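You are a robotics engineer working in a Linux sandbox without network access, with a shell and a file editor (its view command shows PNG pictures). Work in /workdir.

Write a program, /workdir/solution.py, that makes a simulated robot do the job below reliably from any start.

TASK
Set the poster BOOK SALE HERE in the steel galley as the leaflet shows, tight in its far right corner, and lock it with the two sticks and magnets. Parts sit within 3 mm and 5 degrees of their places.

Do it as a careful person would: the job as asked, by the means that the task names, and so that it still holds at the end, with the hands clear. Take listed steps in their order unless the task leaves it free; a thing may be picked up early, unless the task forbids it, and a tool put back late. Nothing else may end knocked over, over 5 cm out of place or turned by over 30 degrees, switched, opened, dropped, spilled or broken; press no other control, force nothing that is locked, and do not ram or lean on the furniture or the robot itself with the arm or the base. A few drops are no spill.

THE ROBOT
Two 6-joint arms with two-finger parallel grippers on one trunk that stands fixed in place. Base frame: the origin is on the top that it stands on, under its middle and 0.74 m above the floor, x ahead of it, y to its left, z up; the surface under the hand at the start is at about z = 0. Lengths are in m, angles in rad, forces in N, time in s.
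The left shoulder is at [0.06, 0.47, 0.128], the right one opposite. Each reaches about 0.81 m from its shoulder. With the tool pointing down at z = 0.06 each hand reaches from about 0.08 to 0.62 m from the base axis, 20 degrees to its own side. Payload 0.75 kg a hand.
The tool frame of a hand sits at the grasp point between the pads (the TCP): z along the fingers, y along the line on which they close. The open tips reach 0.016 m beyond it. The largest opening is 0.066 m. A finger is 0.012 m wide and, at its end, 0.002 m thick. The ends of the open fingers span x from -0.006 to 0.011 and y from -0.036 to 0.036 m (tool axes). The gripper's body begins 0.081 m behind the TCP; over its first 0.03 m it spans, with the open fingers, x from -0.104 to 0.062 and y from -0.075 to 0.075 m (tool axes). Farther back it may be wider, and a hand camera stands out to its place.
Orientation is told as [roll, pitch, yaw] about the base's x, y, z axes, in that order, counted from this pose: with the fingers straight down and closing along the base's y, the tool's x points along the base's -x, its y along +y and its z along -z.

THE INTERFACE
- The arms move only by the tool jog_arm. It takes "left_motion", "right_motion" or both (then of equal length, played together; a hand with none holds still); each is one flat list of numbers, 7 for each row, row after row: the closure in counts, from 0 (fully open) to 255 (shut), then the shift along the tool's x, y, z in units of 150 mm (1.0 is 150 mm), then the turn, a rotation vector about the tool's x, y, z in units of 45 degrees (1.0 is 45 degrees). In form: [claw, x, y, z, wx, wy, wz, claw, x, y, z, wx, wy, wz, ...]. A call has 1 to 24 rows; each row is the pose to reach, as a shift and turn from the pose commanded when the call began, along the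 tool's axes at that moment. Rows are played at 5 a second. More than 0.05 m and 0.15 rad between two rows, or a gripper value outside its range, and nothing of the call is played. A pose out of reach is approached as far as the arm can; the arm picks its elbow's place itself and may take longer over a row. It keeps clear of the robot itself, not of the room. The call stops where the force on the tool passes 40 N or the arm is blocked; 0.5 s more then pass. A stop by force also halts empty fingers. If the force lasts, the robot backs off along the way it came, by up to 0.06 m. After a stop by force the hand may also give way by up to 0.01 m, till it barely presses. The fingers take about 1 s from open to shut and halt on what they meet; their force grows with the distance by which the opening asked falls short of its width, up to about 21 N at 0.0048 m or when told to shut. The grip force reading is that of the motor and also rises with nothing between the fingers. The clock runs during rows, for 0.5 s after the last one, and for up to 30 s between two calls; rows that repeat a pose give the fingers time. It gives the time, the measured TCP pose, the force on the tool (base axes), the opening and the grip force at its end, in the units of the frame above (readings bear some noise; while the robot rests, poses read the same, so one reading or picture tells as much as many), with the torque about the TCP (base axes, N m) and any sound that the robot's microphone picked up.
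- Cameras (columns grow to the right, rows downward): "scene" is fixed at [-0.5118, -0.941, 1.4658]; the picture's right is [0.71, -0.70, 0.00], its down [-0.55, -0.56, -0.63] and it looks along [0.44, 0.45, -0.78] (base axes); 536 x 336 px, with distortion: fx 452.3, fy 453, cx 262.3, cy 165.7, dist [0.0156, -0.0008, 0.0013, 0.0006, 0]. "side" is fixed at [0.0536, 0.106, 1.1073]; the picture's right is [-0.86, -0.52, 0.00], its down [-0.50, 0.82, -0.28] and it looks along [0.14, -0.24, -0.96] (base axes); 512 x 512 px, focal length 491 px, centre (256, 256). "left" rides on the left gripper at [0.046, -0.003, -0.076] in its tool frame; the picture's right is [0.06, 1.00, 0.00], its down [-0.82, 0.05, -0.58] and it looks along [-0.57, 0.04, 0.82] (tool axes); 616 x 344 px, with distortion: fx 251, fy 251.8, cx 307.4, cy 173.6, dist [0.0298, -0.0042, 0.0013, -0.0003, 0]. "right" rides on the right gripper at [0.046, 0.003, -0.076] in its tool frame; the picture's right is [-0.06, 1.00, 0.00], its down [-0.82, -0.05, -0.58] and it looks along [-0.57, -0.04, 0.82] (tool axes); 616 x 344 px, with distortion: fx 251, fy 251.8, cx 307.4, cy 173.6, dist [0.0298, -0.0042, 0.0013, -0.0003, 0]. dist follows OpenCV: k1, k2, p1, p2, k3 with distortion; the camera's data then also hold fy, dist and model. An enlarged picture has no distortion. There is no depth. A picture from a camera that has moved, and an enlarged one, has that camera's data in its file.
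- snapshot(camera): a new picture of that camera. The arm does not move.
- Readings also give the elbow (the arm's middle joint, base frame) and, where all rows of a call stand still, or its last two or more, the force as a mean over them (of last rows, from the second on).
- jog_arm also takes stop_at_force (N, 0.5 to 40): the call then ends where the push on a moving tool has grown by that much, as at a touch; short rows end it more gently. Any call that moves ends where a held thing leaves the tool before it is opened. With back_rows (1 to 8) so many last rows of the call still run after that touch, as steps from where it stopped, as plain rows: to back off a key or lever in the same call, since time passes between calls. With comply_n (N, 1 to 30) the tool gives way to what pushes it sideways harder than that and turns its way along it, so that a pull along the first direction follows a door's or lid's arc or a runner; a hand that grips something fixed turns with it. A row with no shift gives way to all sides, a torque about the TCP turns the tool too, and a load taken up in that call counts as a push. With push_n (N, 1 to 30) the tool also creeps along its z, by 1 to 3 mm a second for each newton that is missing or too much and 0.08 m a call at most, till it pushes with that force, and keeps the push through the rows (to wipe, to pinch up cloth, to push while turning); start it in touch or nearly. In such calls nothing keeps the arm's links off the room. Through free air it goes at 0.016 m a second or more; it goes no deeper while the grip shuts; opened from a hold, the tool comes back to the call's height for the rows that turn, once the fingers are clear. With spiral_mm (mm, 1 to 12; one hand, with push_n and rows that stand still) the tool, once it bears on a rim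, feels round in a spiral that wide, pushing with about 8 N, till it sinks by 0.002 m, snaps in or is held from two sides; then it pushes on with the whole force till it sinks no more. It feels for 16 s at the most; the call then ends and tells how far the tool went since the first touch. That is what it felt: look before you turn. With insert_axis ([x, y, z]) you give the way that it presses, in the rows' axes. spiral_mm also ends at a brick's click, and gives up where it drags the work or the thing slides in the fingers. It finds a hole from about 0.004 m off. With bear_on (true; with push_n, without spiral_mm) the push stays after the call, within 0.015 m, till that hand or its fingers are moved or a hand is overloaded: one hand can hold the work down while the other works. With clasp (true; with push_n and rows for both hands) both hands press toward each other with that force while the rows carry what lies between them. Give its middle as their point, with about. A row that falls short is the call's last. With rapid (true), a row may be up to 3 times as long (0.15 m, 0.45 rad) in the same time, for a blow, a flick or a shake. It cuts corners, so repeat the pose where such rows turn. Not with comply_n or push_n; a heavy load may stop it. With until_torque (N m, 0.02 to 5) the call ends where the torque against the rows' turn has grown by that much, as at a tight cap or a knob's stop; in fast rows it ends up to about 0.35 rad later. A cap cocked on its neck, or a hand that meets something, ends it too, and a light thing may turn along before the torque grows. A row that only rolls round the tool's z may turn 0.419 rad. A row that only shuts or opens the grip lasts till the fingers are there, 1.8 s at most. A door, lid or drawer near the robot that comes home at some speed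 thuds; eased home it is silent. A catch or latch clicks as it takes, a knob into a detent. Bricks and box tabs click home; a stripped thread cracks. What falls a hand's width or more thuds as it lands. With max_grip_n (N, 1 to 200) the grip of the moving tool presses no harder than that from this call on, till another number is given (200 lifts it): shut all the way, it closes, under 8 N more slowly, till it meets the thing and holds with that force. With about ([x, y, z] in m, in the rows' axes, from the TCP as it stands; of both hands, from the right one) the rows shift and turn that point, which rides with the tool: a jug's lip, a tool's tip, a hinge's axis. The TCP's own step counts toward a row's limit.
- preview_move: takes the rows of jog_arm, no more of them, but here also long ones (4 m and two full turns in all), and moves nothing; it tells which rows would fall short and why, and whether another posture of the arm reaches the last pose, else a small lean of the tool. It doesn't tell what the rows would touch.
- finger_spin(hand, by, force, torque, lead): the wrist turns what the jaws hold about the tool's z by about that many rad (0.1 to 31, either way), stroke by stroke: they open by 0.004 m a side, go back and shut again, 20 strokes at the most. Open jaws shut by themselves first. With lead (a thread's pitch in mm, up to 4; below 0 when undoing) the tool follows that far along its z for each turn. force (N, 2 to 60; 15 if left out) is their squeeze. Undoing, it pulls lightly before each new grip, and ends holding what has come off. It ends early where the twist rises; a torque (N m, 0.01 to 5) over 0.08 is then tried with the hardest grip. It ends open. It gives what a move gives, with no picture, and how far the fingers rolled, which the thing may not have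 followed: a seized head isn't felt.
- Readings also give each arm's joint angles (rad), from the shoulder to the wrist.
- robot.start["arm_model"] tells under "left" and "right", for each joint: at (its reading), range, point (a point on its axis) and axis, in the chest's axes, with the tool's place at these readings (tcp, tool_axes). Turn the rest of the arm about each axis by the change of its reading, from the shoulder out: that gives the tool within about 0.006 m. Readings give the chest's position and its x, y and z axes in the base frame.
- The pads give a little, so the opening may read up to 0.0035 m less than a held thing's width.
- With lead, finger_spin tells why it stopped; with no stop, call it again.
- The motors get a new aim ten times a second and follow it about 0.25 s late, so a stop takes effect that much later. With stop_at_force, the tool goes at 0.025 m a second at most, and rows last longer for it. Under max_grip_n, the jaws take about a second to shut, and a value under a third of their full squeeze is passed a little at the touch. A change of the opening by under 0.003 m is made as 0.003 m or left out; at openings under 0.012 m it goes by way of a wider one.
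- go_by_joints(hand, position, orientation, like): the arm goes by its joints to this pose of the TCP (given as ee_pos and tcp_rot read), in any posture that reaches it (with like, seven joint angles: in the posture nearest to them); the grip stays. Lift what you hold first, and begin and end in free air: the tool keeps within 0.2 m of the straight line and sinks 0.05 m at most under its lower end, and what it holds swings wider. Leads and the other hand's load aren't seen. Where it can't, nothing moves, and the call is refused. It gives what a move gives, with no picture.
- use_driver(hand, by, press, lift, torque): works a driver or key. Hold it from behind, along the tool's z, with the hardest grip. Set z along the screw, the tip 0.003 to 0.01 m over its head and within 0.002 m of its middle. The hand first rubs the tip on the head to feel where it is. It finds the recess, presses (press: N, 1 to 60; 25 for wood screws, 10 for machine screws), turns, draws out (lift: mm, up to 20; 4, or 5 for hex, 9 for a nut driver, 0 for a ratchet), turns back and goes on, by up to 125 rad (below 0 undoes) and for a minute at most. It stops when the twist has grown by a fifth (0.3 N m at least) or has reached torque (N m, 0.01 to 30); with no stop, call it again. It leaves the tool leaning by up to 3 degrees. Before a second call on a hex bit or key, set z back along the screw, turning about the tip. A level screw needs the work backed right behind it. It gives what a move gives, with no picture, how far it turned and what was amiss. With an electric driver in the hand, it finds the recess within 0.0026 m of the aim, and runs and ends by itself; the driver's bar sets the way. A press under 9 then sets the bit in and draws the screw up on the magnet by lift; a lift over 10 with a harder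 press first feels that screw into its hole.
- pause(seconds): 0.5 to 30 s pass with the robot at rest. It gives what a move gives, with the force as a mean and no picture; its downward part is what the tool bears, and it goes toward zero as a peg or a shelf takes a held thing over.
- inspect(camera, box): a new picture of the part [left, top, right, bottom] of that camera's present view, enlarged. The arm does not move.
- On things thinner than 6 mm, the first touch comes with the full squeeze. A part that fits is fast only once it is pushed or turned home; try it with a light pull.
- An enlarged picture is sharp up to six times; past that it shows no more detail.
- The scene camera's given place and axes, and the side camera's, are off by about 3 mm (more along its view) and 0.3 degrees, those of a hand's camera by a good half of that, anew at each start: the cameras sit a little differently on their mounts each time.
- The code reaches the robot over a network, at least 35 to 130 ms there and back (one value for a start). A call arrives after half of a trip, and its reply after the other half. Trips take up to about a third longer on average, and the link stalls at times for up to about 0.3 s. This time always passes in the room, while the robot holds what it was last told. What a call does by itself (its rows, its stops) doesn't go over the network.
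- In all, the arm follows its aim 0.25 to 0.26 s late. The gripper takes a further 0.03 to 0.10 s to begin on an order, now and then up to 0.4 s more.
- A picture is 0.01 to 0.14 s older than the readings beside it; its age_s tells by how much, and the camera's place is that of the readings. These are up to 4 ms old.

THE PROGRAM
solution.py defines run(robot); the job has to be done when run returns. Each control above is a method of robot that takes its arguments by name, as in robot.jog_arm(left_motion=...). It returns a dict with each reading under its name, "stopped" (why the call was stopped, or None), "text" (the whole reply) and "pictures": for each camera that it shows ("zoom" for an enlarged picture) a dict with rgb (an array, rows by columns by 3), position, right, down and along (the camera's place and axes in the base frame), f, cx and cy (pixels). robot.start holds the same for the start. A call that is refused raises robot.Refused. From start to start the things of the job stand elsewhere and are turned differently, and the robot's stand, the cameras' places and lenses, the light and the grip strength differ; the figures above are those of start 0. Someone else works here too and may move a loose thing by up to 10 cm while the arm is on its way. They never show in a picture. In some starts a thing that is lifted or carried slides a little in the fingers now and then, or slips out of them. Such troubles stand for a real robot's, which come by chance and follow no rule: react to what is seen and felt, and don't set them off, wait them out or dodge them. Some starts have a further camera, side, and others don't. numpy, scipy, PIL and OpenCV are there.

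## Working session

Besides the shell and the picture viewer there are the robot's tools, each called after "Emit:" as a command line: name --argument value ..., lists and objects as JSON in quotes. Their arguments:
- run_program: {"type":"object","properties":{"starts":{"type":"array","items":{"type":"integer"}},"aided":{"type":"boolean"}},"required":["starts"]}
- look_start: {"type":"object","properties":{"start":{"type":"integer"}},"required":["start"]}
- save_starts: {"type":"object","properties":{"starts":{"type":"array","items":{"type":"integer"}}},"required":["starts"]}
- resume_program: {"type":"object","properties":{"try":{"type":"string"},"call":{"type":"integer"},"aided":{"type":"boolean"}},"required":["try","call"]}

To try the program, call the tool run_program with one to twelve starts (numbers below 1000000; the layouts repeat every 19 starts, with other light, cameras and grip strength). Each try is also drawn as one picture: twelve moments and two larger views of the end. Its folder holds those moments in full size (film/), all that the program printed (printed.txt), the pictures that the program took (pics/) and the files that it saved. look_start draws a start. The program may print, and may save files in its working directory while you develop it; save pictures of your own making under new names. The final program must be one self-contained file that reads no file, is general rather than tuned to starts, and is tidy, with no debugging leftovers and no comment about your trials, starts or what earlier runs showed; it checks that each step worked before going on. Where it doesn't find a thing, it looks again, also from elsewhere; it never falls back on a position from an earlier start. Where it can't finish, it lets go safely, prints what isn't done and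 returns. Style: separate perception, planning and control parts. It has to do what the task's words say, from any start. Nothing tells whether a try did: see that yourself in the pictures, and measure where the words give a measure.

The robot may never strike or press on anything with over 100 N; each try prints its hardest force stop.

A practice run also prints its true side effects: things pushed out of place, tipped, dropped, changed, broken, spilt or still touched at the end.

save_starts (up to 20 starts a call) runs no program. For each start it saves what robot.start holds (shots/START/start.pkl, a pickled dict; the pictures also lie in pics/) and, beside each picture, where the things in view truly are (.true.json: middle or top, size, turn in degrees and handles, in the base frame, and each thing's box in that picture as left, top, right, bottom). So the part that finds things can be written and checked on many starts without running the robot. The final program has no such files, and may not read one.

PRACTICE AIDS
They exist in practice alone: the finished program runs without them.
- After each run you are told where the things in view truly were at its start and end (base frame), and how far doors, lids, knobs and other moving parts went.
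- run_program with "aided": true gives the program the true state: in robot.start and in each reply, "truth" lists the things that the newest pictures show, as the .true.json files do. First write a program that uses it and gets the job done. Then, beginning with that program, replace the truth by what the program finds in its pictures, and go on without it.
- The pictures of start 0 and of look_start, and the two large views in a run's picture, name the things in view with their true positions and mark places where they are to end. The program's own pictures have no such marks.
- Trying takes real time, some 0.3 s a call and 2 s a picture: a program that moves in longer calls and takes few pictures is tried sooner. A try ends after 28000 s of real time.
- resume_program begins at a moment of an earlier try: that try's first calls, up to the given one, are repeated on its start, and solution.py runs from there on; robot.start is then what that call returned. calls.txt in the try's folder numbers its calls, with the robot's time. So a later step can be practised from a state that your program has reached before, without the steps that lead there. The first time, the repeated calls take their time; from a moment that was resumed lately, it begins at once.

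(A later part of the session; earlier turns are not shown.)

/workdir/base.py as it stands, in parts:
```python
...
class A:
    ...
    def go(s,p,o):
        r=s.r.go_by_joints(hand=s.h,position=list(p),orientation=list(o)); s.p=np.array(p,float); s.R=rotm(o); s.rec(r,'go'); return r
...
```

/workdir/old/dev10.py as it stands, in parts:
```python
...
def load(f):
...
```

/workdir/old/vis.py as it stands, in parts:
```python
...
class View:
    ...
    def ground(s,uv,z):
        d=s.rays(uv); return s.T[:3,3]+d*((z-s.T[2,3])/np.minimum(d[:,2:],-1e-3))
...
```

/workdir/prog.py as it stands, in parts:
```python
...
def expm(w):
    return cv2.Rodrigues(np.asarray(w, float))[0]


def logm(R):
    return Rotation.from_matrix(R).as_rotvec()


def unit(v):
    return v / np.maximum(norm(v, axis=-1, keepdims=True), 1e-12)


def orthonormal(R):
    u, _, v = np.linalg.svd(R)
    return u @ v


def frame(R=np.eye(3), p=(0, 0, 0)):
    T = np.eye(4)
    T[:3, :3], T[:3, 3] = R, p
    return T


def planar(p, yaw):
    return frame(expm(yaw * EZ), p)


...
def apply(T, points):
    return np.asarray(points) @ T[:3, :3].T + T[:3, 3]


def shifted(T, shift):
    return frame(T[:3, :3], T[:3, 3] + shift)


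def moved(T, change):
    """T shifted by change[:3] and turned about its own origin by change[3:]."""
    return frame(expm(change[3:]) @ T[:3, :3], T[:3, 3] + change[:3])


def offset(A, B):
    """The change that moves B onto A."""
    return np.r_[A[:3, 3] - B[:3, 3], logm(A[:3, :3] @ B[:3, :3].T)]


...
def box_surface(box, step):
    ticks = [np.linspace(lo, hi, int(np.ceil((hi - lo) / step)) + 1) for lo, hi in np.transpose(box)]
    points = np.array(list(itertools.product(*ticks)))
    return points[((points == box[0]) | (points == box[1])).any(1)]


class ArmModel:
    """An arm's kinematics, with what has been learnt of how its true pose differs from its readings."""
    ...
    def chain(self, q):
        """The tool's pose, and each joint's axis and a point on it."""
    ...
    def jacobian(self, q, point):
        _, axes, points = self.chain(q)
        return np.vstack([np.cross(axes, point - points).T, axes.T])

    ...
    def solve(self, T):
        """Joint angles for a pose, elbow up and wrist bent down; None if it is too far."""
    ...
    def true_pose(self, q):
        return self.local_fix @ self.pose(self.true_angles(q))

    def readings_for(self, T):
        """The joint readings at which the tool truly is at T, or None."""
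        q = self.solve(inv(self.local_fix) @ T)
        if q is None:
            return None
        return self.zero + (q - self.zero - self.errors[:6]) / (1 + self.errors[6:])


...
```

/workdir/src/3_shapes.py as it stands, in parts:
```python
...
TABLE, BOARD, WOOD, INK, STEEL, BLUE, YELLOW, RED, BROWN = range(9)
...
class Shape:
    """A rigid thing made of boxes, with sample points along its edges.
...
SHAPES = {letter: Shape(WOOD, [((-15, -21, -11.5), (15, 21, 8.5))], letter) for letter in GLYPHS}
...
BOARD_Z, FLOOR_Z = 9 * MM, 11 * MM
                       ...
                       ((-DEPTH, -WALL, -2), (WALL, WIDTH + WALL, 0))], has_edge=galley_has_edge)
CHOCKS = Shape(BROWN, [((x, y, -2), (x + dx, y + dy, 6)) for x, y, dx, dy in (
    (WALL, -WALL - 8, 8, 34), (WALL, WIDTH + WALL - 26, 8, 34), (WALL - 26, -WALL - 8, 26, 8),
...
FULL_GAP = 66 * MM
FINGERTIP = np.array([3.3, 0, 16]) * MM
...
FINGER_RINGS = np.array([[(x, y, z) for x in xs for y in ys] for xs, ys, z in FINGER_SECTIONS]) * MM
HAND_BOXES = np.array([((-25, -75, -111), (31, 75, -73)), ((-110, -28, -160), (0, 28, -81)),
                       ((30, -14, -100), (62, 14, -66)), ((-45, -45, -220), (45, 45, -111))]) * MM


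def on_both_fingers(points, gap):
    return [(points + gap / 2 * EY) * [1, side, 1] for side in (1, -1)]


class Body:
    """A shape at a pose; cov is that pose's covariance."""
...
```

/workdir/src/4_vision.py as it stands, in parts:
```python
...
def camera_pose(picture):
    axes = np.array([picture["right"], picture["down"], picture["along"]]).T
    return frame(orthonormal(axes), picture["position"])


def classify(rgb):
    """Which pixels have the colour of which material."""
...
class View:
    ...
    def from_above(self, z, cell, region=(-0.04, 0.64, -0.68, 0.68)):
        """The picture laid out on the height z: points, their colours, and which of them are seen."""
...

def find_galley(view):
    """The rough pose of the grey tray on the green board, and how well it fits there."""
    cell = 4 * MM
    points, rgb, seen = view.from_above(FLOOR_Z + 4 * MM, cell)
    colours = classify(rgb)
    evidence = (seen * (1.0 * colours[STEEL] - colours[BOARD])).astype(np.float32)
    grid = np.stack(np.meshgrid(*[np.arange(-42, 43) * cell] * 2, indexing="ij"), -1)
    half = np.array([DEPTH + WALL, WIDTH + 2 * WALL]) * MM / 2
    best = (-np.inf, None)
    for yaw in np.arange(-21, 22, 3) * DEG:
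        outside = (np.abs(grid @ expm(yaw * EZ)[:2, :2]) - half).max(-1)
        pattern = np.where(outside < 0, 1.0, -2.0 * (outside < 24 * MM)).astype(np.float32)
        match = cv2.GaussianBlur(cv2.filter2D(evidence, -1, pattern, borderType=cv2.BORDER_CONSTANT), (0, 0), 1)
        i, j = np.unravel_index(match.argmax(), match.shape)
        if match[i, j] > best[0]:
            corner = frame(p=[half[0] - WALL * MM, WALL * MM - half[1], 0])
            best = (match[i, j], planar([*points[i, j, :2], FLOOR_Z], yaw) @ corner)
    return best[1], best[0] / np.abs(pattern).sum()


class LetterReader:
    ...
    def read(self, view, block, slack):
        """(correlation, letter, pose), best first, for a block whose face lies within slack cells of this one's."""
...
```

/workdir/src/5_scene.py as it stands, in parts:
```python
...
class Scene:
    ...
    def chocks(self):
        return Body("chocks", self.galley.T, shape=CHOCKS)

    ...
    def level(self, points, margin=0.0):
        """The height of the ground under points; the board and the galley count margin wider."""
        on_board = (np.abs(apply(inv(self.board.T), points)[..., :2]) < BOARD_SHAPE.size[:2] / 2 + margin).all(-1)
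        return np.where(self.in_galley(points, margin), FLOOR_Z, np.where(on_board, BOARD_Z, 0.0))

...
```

View /workdir/tmp/a.png

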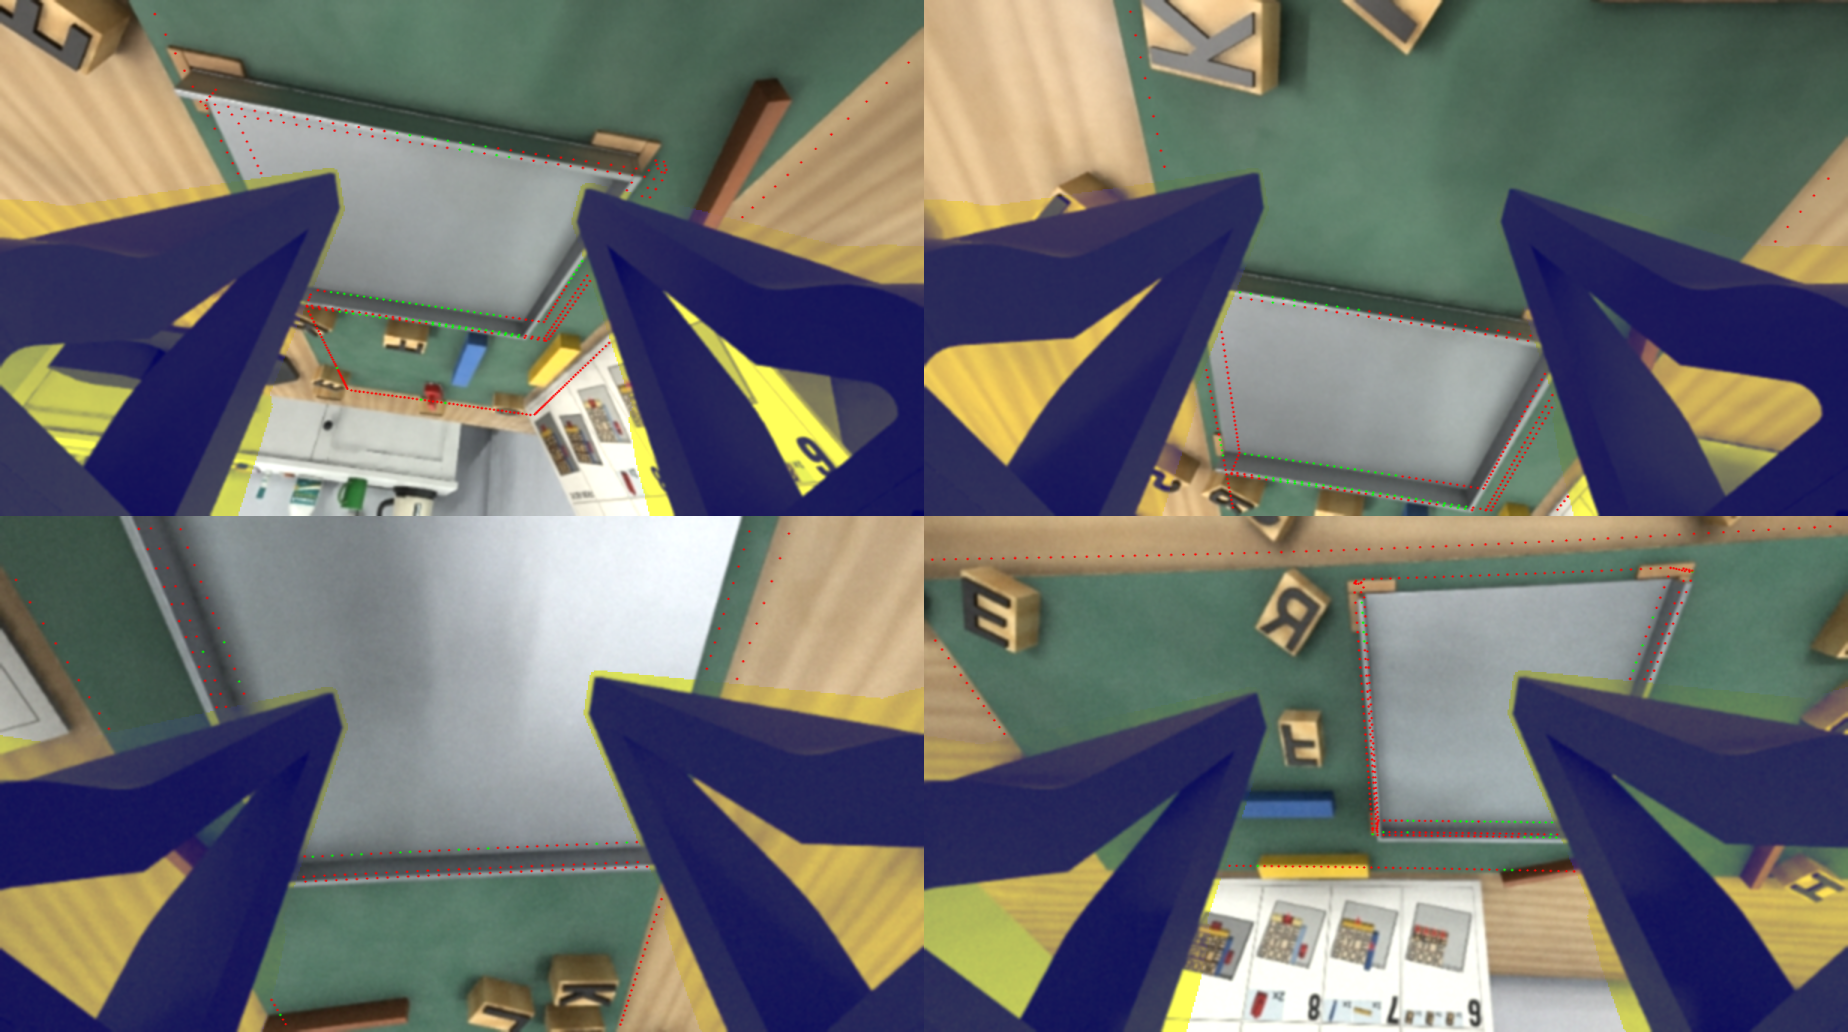

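```bash
cd /workdir; df -h . | tail -1
python - <<'EOF'
p='/workdir/src/4_vision.py'; s=open(p).read()
old=s[s.index('def find_galley(view):'):s.index("    grid = np.stack(np.meshgrid(*[np.arange(-42, 43)")]
new='''def find_galley(views):
    """The rough pose of the grey tray on the green board, and how well it fits there."""
    cell, evidence = 4 * MM, 0.0
    for view in views:
        points, rgb, seen = view.from_above(FLOOR_Z + 4 * MM, cell)
        colours = classify(rgb)
        evidence = evidence + seen * (1.0 * colours[STEEL] - colours[BOARD])
    evidence = np.clip(evidence, -1, 1).astype(np.float32)
'''
s=s.replace(old,new); open(p,'w').write(s)
p='/workdir/src/3_shapes.py'; s=open(p).read()
s=s.replace("CHOCKS = Shape(BROWN,","CHOCKS = Shape(WOOD,")
s=s.replace('''def on_both_fingers(''','''# The robot's own fixed parts, as upright cylinders: x, y, radius, height.
COLUMNS = np.array([(0, 0, 47, 90), (0, 0, 28, 1200), (60, 470, 110, 30), (60, -470, 110, 30),
                    (60, 470, 72, 260), (60, -470, 72, 260)]) * MM


def on_both_fingers(''').replace("(45, 45, -111))]) * MM\n\n\n#","(45, 45, -111))]) * MM\n\n#")
open(p,'w').write(s)
EOF
cat > src/6_planning.py <<'EOF'


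# ======================================================================================
# Planning
# ======================================================================================

POSTER = ("BOOK", "SALE", "HERE")
FAR, RIGHT = EX, -EY  # in the galley's frame
HOVER = 48 * MM  # from how far above a grasp or a push the hand looks and comes down
MARGIN = 2.5 * MM  # the least room wanted beside a finger


@dataclass(eq=False)
class Slot:
    """A part's place in the galley's frame, and the directions in which it has to lie tight."""
    name: str
    kind: str
    T: np.ndarray
    tight: tuple


def leaflet_steps():
    """The slots in the order in which the leaflet fills them."""
    slots = []

    def add(name, kind, x, y, yaw, tight=(FAR, RIGHT)):
        place = np.array([x * MM, y * MM, -SHAPES[kind].corners[:, 2].min()])
        slots.append(Slot(name, kind, planar(place, yaw * DEG), tight))

    for row, word in enumerate(POSTER):
        if row:
            add(f"the strip after {POSTER[row - 1]}", "strip", 4 - 50 * row, 60, 90)
        for i, letter in enumerate(word):
            add(f"letter {i + 1} ({letter}) of {word}", letter, -21 - 50 * row, 15 + 30 * i, -90)
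    add("the foot stick", "foot stick", -152, 59, 90)
    add("the side stick", "side stick", -70, 130, 0)
    add("the foot magnet", "magnet", -173, 59, 90, (FAR,))
    add("the side magnet", "magnet", -70, 151, 0, (RIGHT,))
    return slots


def like_poses(kind, T):
    """The poses in which a part looks as it does at T."""
    return [T] if kind in GLYPHS and kind != "O" else [T, T @ planar((0, 0, 0), np.pi)]


def misfit(scene, slot, part):
    """The part's offset from the slot, in the galley's axes."""
    T = inv(scene.galley.T) @ part.T
    return min((offset(T, place) for place in like_poses(slot.kind, slot.T)), key=lambda d: norm(d[3:]))


def occupants(scene, slots):
    """For each slot, the part that lies flat in it or a short push away from it."""
    found = {}
    for slot in slots:
        best = 24 * MM
        for part in scene.parts:
            if part.kind == slot.kind and part not in found.values():
                d = misfit(scene, slot, part)
                if norm(d[:2]) < best and abs(d[2]) < 3 * MM and norm(d[3:5]) < 8 * DEG and abs(d[5]) < 20 * DEG:
                    best, found[slot] = norm(d[:2]), part
    return found


def looseness(scene, slot, part, direction):
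    """How far the part's hindmost corner has yet to go in that direction."""
    d = misfit(scene, slot, part)
    across = np.abs(np.cross(direction, EZ) @ slot.T[:3, :3]) @ part.shape.size
    return -d[:3] @ direction + abs(d[5]) * across / 4


def tool_pose(tip, yaw, lean):
    """The tool with its fingertips at tip, its camera looking toward yaw and its fingers leaning that way."""
    R = expm(yaw * EZ) @ expm(-lean * EY) @ TOOL_DOWN
    return frame(R, tip - R @ FINGERTIP)


def finger_points():
    points = []
    for z in np.r_[16:-14:-2.5, -14:-73:-8] * MM:
        ring = np.array([[np.interp(-z, -FINGER_RINGS[:, 0, 2], FINGER_RINGS[:, i, axis]) for axis in range(3)]
                         for i in (0, 1, 3, 2, 0)])
        for a, b in zip(ring, ring[1:]):
            count = int(np.ceil(norm(b - a) / (3 * MM if z > -14 * MM else 10 * MM)))
            points += list(np.linspace(a, b, count, endpoint=False))
    return np.array(points)


FINGER_POINTS = finger_points()
HAND_POINTS = np.vstack([box_surface(box, 16 * MM) for box in HAND_BOXES])


def distance_to(points, bodies):
    """The least distance from the points to the bodies and the robot's columns, up to 30 mm."""
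    least = 30 * MM
    low, high = points.min(0) - least, points.max(0) + least
    for body in bodies:
        corners = body.corners()
        if (corners.max(0) > low).all() and (corners.min(0) < high).all():
            local = apply(inv(body.T), points[points[:, 2] < corners[:, 2].max() + 30 * MM])
            for box in body.shape.solids[body.shape.solids[:, 1, 2] > 0]:
                beyond = np.maximum(box[0] - local, local - box[1])
                least = (norm(np.maximum(beyond, 0), axis=1) + np.minimum(beyond.max(1), 0)).min(initial=least)
    for x, y, radius, height in COLUMNS:
        if (low[:2] - radius < (x, y)).all() and (high[:2] + radius > (x, y)).all():
            least = min(least, np.maximum(norm(points[:, :2] - (x, y), axis=1) - radius, points[:, 2] - height).min())
    return least


def shortfall(value, wanted):
    return (max(wanted - value, 0) / wanted) ** 2


def posture_cost(model, T):
    """Grows as the arm nears the end of its reach or of a joint's range; infinite beyond."""
    q = model.readings_for(T)
    if q is None:
        return np.inf
    stretch = model.stretch(model.pose(q))
    room = min((q - model.limits[:, 0]).min(), (model.limits[:, 1] - q).min(), q[4] - 0.15)
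    if stretch > 0.589 or room < 0.09:
        return np.inf
    return 2 * (max(stretch - 0.53, 0) / 0.05) ** 3 + 2 * shortfall(room, 0.3)


def cheapest(options, first_cost, complete):
    """The best completed option; complete gives a plan with a cost no lower than the option's first cost."""
    best = None
    for cost, option in sorted(((first_cost(option), option) for option in options), key=lambda pair: pair[0]):
        if cost >= (best.cost if best else 60):
            break
        plan = complete(option, cost)
        if plan and plan.cost < (best.cost if best else 60):
            best = plan
    return best


@dataclass
class Grasp:
    """A way to hold a part: the tool's pose in the part's frame, and the part's width between the pads."""
    T: np.ndarray
    width: float
    cost: float


def grasps_of(part):
    shape = part.shape
    if shape.letter:
        ways, height, shifts = [(0, 42 * MM, 0), (np.pi / 2, 30 * MM, 1.5)], 11 * MM, (0, -6, 6)
    elif shape.is_bar:
        ways, height, shifts = [(0, shape.size[1], 0)], 8.5 * MM, (0, -15, 15, -30, 30)
    else:
        ways, height, shifts = [(0, 8 * MM, 0)], 19 * MM, (0,)
    for (yaw, width, cost), flip, lean, shift in itertools.product(ways, (0, np.pi), range(-28, 46, 7), shifts):
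        tip = shift * MM * expm(yaw * EZ)[:, 0] + (shape.corners[:, 2].min() + height) * EZ
        yield Grasp(tool_pose(tip, yaw + flip, lean * DEG), width,
                    cost + ((lean - 3) / 28) ** 2 + (shift / (7 if shape.letter else 20)) ** 2)


class Planner:
    """Chooses the hand, the grasp, the push and the route that leave the most room."""

    def __init__(self, scene, arms):
        self.scene, self.arms = scene, arms
        self.failures = []  # true tool poses at which a step did not work

    def obstacles(self, *but):
        scene = self.scene
        return [scene.galley, scene.chocks(), *scene.leaflet, *[part for part in scene.parts if part not in but]]

    def finger_room(self, T, gap, obstacles):
        return distance_to(apply(T, np.vstack(on_both_fingers(FINGER_POINTS, gap))), obstacles)

    def hand_cost(self, T, gap, obstacles):
        """Grows as the hand's body nears anything, or the fingertips the ground."""
        hand, tips = apply(T, HAND_POINTS), apply(T, np.vstack(on_both_fingers(FINGER_RINGS[0], gap)))
        room = min(distance_to(hand, obstacles), (hand[:, 2] - self.scene.level(hand)).min())
        above = (tips[:, 2] - self.scene.level(tips, 2 * MM)).min()
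        return 16 * shortfall(room, 12 * MM) + 10 * shortfall(above, 3 * MM)

    def approach_cost(self, arm, hover):
        """Favours the hand that is there already, and what has not failed before."""
        def apart(A, B):
            d = offset(A, B)
            return norm(d[:3]) / 0.1 + norm(d[3:]) / 0.4

        return 0.8 * min(apart(hover, arm.pose), 1) + sum(2 * np.exp(-apart(hover, T)) for T in self.failures)

    # ---- carrying

    def transfer(self, parts, slot):
        """The best way to bring one of the parts to the slot, at once or by way of a free spot."""
        place = self.scene.galley.T @ slot.T
        tight = [self.scene.galley.T[:3, :3] @ direction for direction in slot.tight]
        direct = self._carry(parts, like_poses(slot.kind, place), tight)
        if direct and direct.cost < 9:
            return direct
        relay = self._relay(parts, place, tight)
        return min(filter(None, (direct, relay)), key=lambda plan: plan.cost, default=None)

    def _relay(self, parts, place, tight):
        best, kind = None, parts[0].kind
        for spot in self.free_spots(parts[0])[:6]:
            staged = Body(kind, spot)
            onward = self._carry([staged], like_poses(kind, place), tight, parts)
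            first = onward and self._carry(parts, like_poses(kind, spot), [])
            if first:
                first.cost += onward.cost + 3
                best = first if best is None or first.cost < best.cost else best
                if best.cost < 10:
                    break
        return best

    def free_spots(self, part):
        """Poses at which the part can be set down with room around it, those nearest the middle first."""
        scene, spots = self.scene, []
        around = box_surface(np.array([-part.shape.size, part.shape.size]) / 2, 10 * MM)
        for x, y in itertools.product(np.arange(0.13, 0.46, 0.03), np.arange(-0.27, 0.28, 0.03)):
            for yaw in (-90, 0, 90, 180) if part.shape.letter else (90, 0):
                T = planar((x, y, scene.level(np.array([x, y, 0])) - part.shape.corners[:, 2].min()), yaw * DEG)
                points = apply(T, around)
                flat = np.ptp(np.r_[scene.level(points, 8 * MM), scene.level(points, -8 * MM)]) == 0
                if flat and distance_to(points, self.obstacles(part)) > 24 * MM:
                    spots.append((np.hypot(x - 0.27, y) + 0.04 * (yaw != -90), T))
        chosen = []
        for _, T in sorted(spots, key=lambda spot: spot[0]):
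            if all(norm(offset(T, other) * [10, 10, 0, 0, 0, 1]) > 0.8 for other in chosen):
                chosen.append(T)
        return chosen

    def _carry(self, parts, places, tight, absent=()):
        reach = {}

        def reach_cost(arm, grasp, T):
            key = (id(arm), id(grasp), id(T))
            if key not in reach:
                reach[key] = posture_cost(arm.model, shifted(T @ grasp.T, HOVER * EZ))
            return reach[key]

        def first_cost(option):
            arm, part, grasp, place = option
            cost = grasp.cost + reach_cost(arm, grasp, place)
            if cost < np.inf:
                cost += reach_cost(arm, grasp, part.T)
            if cost < np.inf:
                cost += self.approach_cost(arm, self.above(part, grasp))
            return cost

        def complete(option, cost):
            arm, part, grasp, place = option
            pick = part.T @ grasp.T
            room = self.finger_room(pick, grasp.width + 10 * MM, self.obstacles(part, *absent))
            gap = min(grasp.width + np.clip(5 * MM + room, 6 * MM, 24 * MM), FULL_GAP)
            cost += 20 * shortfall((5 * MM + room) / 2, 6 * MM) + self.hand_cost(pick, gap, self.obstacles(*absent))
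            landing = self.landing(part, grasp, place, tight)
            return Transfer(arm, cost + landing.cost, self.above(part, grasp), part, grasp, gap, place, tight)

        grasps = list(grasps_of(parts[0]))
        return cheapest(itertools.product(self.arms, parts, grasps, places), first_cost, complete)

    @staticmethod
    def above(part, grasp):
        return shifted(part.T @ grasp.T, HOVER * unit(part.T[:3, 2] + EZ))

    def landing(self, part, grasp, place, tight):
        """How to set a held part down: slid home where no finger is in the way, else with room left for it."""
        closing = (place @ grasp.T)[:3, 1]
        blocked = sum((d for d in tight if abs(d @ closing) > 0.7 and part.kind != "magnet"), np.zeros(3))
        slide = sum(tight, np.zeros(3)) - blocked
        gap, obstacles = max(grasp.width + 6 * MM, 15 * MM), self.obstacles(part)
        for standoff in np.array([10, 12, 14, 16, 19]) * MM:
            rest = shifted(place, -standoff * blocked)
            room = self.finger_room(rest @ grasp.T, gap, obstacles)
            if room > MARGIN + 0.5 * MM:
                break
        cost = 12 * shortfall(room, MARGIN) + self.hand_cost(rest @ grasp.T, gap, obstacles)
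        return SimpleNamespace(rest=rest, slide=slide, gap=gap, cost=cost)

    # ---- pushing

    def push(self, slot, direction, filled):
        """The best way to push a slot's part tight, through the parts that lie behind it."""
        last = slot
        for other in filled:
            line = apply(inv(other.T), slot.T[:3, 3] + (other.T[:3, 3] - slot.T[:3, 3]) @ direction * direction)
            if (np.abs(line[:2]) < SHAPES[other.kind].size[:2] / 2).all() \
                    and (other.T[:3, 3] - last.T[:3, 3]) @ direction < 0:
                last = other
        part, galley, sideways = filled[last], self.scene.galley.T, np.cross(EZ, direction)
        depth, width = (np.abs(d @ last.T[:3, :3]) @ part.shape.size for d in (direction, sideways))
        aside = np.clip((slot.T[:3, 3] - last.T[:3, 3]) @ sideways, -max(width / 2 - 14 * MM, 0), max(width / 2 - 14 * MM, 0))
        end = last.T[:3, 3] - depth / 2 * direction + (aside + misfit(self.scene, last, part)[:3] @ sideways) * sideways
        travel = (end - apply(inv(galley), part.corners())) @ direction
        height = (6 if part.shape.letter else 4.5) * MM
        end, forward = apply(galley, [*end[:2], height]), galley[:3, :3] @ direction
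        start = end - (travel.max() + 7 * MM) * forward
        widest = np.clip(width - 2 * abs(aside) - 14 * MM, 0, 60 * MM)

        def pose(tip, lean, gap):
            T = tool_pose(tip, np.arctan2(forward[1], forward[0]), lean * DEG)
            return shifted(T, 5 * MM * T[:3, 0] * [1, 1, 0] + 5 * MM * np.sin(lean * DEG) * EZ)

        def first_cost(option):
            arm, lean, gap = option
            hover = shifted(pose(start, lean, gap), HOVER * EZ)
            return (max(posture_cost(arm.model, hover), posture_cost(arm.model, pose(end, lean, gap)))
                    + ((lean - 27) / 15) ** 2 + 1 - gap / max(widest, MM) + self.approach_cost(arm, hover))

        def complete(option, cost):
            arm, lean, gap = option
            first, final = pose(start, lean, gap), pose(end, lean, gap)
            moving = [filled[slot], part]
            room = min(self.finger_room(first, gap, self.obstacles()),
                       self.finger_room(shifted(final, -4 * MM * forward), gap, self.obstacles(*moving)))
            cost += 8 * shortfall(room, 3.5 * MM) + self.hand_cost(first, gap, self.obstacles())
            return Push(arm, cost, shifted(first, HOVER * EZ), {each: filled[each] for each in (slot, last)},
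                        forward, first, final, gap)

        gaps = {0.0} | {gap for gap in (widest, 0.6 * widest) if gap > 13 * MM}
        return cheapest(itertools.product(self.arms, range(22, 47, 4), gaps), first_cost, complete)

    # ---- looking and travelling

    def viewpoint(self, arm, point, height, yaw, lean):
        """A pose for a picture of the point, drawn toward the shoulder till it is in easy reach."""
        ahead = expm(yaw * EZ)[:, 0]
        tip = np.r_[point[:2], height] + (0.02 - height * np.tan(max(lean, 0))) * ahead
        inward = unit((arm.model.shoulder + 0.2 * EX - tip) * [1, 1, 0])
        for step in np.arange(0, 0.25, 0.02):
            T = tool_pose(tip + step * inward, yaw, lean)
            if posture_cost(arm.model, T) < 1 and distance_to(apply(T, HAND_POINTS), self.obstacles()) > 25 * MM:
                return T
        return None

    def route(self, arm, goal, load=None):
        """Poses from the arm's own to the goal, above the parts and around the leaflet and the mast."""
        model, obstacles = arm.model, self.obstacles()
        points = np.vstack([HAND_POINTS[::3], *on_both_fingers(FINGER_RINGS.reshape(-1, 3), arm.gap)])
        if load:
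            points = np.vstack([points, apply(load.T, load.shape.corners)])
        safe = max([part.corners()[:, 2].max() for part in self.scene.parts] + [0.034]) + 17 * MM

        def raised(T):
            return shifted(T, max(safe - apply(T, points)[:, 2].min(), 0) * EZ)

        ends = [raised(arm.pose), raised(goal)]
        a, b = (model.readings_for(T) for T in ends)
        if a is None or b is None:
            return None
        rough = [model.true_pose(q) for q in np.linspace(a, b, 7)]
        steps = np.abs([offset(A, B) for A, B in zip(rough, rough[1:])])
        count = int(6 * max(norm(steps[:, :3], axis=1).max() / 0.04, norm(steps[:, 3:], axis=1).max() / 0.135)) + 1
        best = (-np.inf, None)
        for bend in np.array([0, -30, 30, -60, 60, -100, 100]) * MM:
            way = [raised(shifted(model.true_pose(a + share * (b - a)), bend * np.sin(np.pi * share) * EX))
                   for share in np.arange(1, count) / count]
            if all(model.readings_for(T) is not None for T in way):
                room = min([distance_to(apply(T, points), obstacles) for T in way] + [15 * MM])
                best = max(best, (room, [ends[0], *way, ends[1], goal]), key=lambda pair: pair[0])
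                if room >= 15 * MM:
                    break
        return best[1]


@dataclass
class Transfer:
    arm: "Arm"
    cost: float
    hover: np.ndarray
    part: Body
    grasp: Grasp
    gap: float
    place: np.ndarray
    tight: list


@dataclass
class Push:
    arm: "Arm"
    cost: float
    hover: np.ndarray
    parts: dict
    direction: np.ndarray
    start: np.ndarray
    end: np.ndarray
    gap: float
EOF
cat > src/7_control.py <<'EOF'


# ======================================================================================
# Control
# ======================================================================================

class Interrupted(Exception):
    """A move was stopped, or cannot be made."""


class JointLag:
    """How far each soft joint rests from its command: it sags, and friction holds it back. Learns as the arm moves."""

    STIFFNESS = np.array([140, 115, 190, 40, 70, 19])  # N m per rad

    def __init__(self):
        # Per joint, in mrad: sag per m of gravity's lever, friction, friction per m of that lever, a constant.
        self.weights = np.array([[0, 3.2, 0, 0], [34.8, 7, 19.5, 0], [16.3, 0, 22, 0], [120, 2.8, 0, 0],
                                 [60, 4.5, 0, 0], [0, 4, 0, 0]]) * 1e-3
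        doubt = np.array([[0, 1, 0, 0.5], [4, 2, 4, 2], [3, 2, 4, 2], [60, 1, 30, 1], [60, 1, 30, 1], [0, 1, 0, 1]])
        self.covs = np.array([np.diag((row * 1e-3) ** 2) for row in doubt])

    @staticmethod
    def _terms(model, q, directions):
        T, axes, points = model.chain(q)
        levers = np.array([(np.cross(mass - points, -EZ) * axes).sum(1) for mass in (points[2], points[4], T[:3, 3])])
        levers[0, 2:] = 0
        lever = np.array([0.3, 1, 0.3]) @ levers
        return np.c_[lever, -directions, -directions * np.abs(lever), np.ones(6)]

    def command(self, model, q, directions, force):
        """The pose to command for the joints to come to q in these directions, pushing with that force."""
        lag = (self._terms(model, q, directions) * self.weights).sum(1)
        torques = model.jacobian(q, apply(model.pose(q), FINGERTIP))[:3].T @ force
        return model.pose(q - lag + torques / self.STIFFNESS)

    def learn(self, model, q, directions, miss):
        terms = self._terms(model, q, directions)
        for j in np.flatnonzero((np.abs(directions) == 1) & (np.abs(miss) < 0.02)):
            cov = self.covs[j] + np.diag([0, 1e-8, 1e-8, 2e-8])
            gain = cov @ terms[j] / (terms[j] @ cov @ terms[j] + 0.002 ** 2)
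            self.weights[j] += gain * miss[j]
            self.covs[j] = cov - np.outer(gain, terms[j] @ cov)


class Arm:
    """Moves one arm to true poses and takes pictures with its camera."""

    ROW_SHIFT, ROW_TURN, ROWS_PER_CALL = 0.048, 0.145, 24

    def __init__(self, robot, hand):
        self.robot, self.hand = robot, hand
        self.model, self.lag = ArmModel(hand, robot.start), JointLag()
        self._read(robot.start)
        camera = camera_pose(robot.start["pictures"][hand])
        self.model.read_mount = self.model.mount = inv(self.model.pose(self.q)) @ camera
        self.command, self.directions, self.claw = None, np.zeros(6), 0

    @property
    def pose(self):
        return self.model.true_pose(self.q)

    def _read(self, reply):
        R = Rotation.from_euler("xyz", reply[f"{self.hand}_tcp_rot"]).as_matrix() @ TOOL_DOWN
        q = self.model.solve(frame(R, reply[f"{self.hand}_ee_pos"]))
        self.q = np.array(reply[f"{self.hand}_joint angles"])[ArmModel.JOINTS] if q is None else q
        self.gap = reply[f"{self.hand}_finger_gap"]

    def picture(self):
        """A new picture, and the joint readings that go with it."""
        picture = self.robot.snapshot(camera=self.hand)["pictures"][self.hand]
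        q = self.model.solve(camera_pose(picture) @ inv(self.model.read_mount))
        self.q = self.q if q is None else q
        return picture, self.q

    def _play(self, commands):
        """Plays commanded poses as rows, with more rows between them where they lie too far apart."""
        poses = [self.command]
        for T in commands:
            last, d = poses[-1], offset(T, poses[-1])
            count = int(max(norm(d[:3]) / self.ROW_SHIFT, norm(d[3:]) / self.ROW_TURN)) + 1
            poses += [moved(last, d * (i + 1) / count) for i in range(count)]
        for batch in np.array_split(poses[1:], -(-(len(poses) - 1) // self.ROWS_PER_CALL)):
            steps = [inv(self.command) @ T for T in batch]
            rows = [[self.claw, *step[:3, 3] / 0.15, *logm(step[:3, :3]) / (45 * DEG)] for step in steps]
            try:
                reply = self.robot.jog_arm(**{f"{self.hand}_motion": np.ravel(rows).round(6).tolist()})
            except self.robot.Refused as refusal:
                raise Interrupted(str(refusal)) from refusal
            self._read(reply)
            self.command = frame(orthonormal(batch[-1][:3, :3]), batch[-1][:3, 3])
            if reply["stopped"]:
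                self.command = None
                raise Interrupted(reply["stopped"])

    def take_command(self):
        """Makes the commanded pose known: rises into free air, then goes there by the joints."""
        self.directions = np.zeros(6)
        here = self.model.pose(self.q)
        rise = max(0.075 - self.pose[2, 3], 0)
        if rise > 5 * MM:
            self.command = here
            try:
                self._play([shifted(here, (rise + 10 * MM) * EZ)])
            except Interrupted:
                pass
        target = self.lag.command(self.model, self.q, self.directions, np.zeros(3))
        angles = Rotation.from_matrix(target[:3, :3] @ TOOL_DOWN).as_euler("xyz")
        self.command = None
        try:
            reply = self.robot.go_by_joints(hand=self.hand, position=target[:3, 3].tolist(), orientation=angles.tolist(),
                                            like=np.insert(self.q, 2, 0).tolist())
        except self.robot.Refused as refusal:
            raise Interrupted(str(refusal)) from refusal
        self._read(reply)
        self.command = target

    def grip(self, gap):
        self.claw = int(round(255 * np.clip(1 - gap / FULL_GAP, 0, 1)))
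        self._play([self.command])

    def follow(self, poses, gap=None, force=None, pace=0.042):
        """Moves along straight lines through the poses, pace a row; with a force, it ends in touch and presses."""
        if gap is not None:
            self.claw = int(round(255 * np.clip(1 - gap / FULL_GAP, 0, 1)))
        model, none = self.model, np.zeros(3)
        way = [self.pose]
        for T in poses:
            last, d = way[-1], offset(T, way[-1])
            count = int(np.ceil(max(norm(d[:3]) / pace, norm(d[3:]) / 0.14) - 0.02))
            way += [moved(last, d * (i + 1) / count) for i in range(count)]
        if len(way) > 1 and norm(offset(way[-1], way[-2]) * [1, 1, 1, 0.3, 0.3, 0.3]) > 12 * MM:
            way.insert(-1, moved(way[-2], 0.75 * offset(way[-1], way[-2])))
        angles = [self.q] + [model.readings_for(T) for T in way[1:]]
        if any(q is None for q in angles):
            raise Interrupted("out of reach")
        commands, directions = [self.command], np.zeros(6)
        for before, q in zip(angles, angles[1:]):
            directions = np.clip((q - before) / 0.002, -1, 1)
            preload = self.lag.command(model, before, directions, none)
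            if norm(offset(preload, commands[-1])[:3]) > 5 * MM:
                commands.append(preload)
            commands.append(self.lag.command(model, q, directions, none))
        commands.append(self.lag.command(model, angles[-1], directions, none if force is None else force))
        if force is not None:
            commands.append(commands[-1])
        commands.append(self.lag.command(model, angles[-1], np.zeros(6), none))
        self._play(commands[1:])
        if force is None:
            self.lag.learn(model, self.q, directions, self.q - angles[-1])

    def miss(self, T):
        """How far the fingertips are from where they would be at T."""
        return apply(self.pose, FINGERTIP) - apply(T, FINGERTIP)

    def settle(self, T, tolerance):
        """Corrects toward a nearby pose; tells whether it got close."""
        for _ in range(3):
            if norm(self.miss(T)) < tolerance and norm(offset(T, self.pose)[3:]) < DEG:
                break
            self.follow([T])
        return norm(self.miss(T)) < tolerance + 2.5 * MM

    def relax(self):
        """Takes off whatever push is left, so that the hand stays put when it lets go."""
        self._play([self.lag.command(self.model, self.q, np.zeros(6), np.zeros(3))])
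EOF
```

```text
/dev/vda        252G  1.9G   80G   3% /
```

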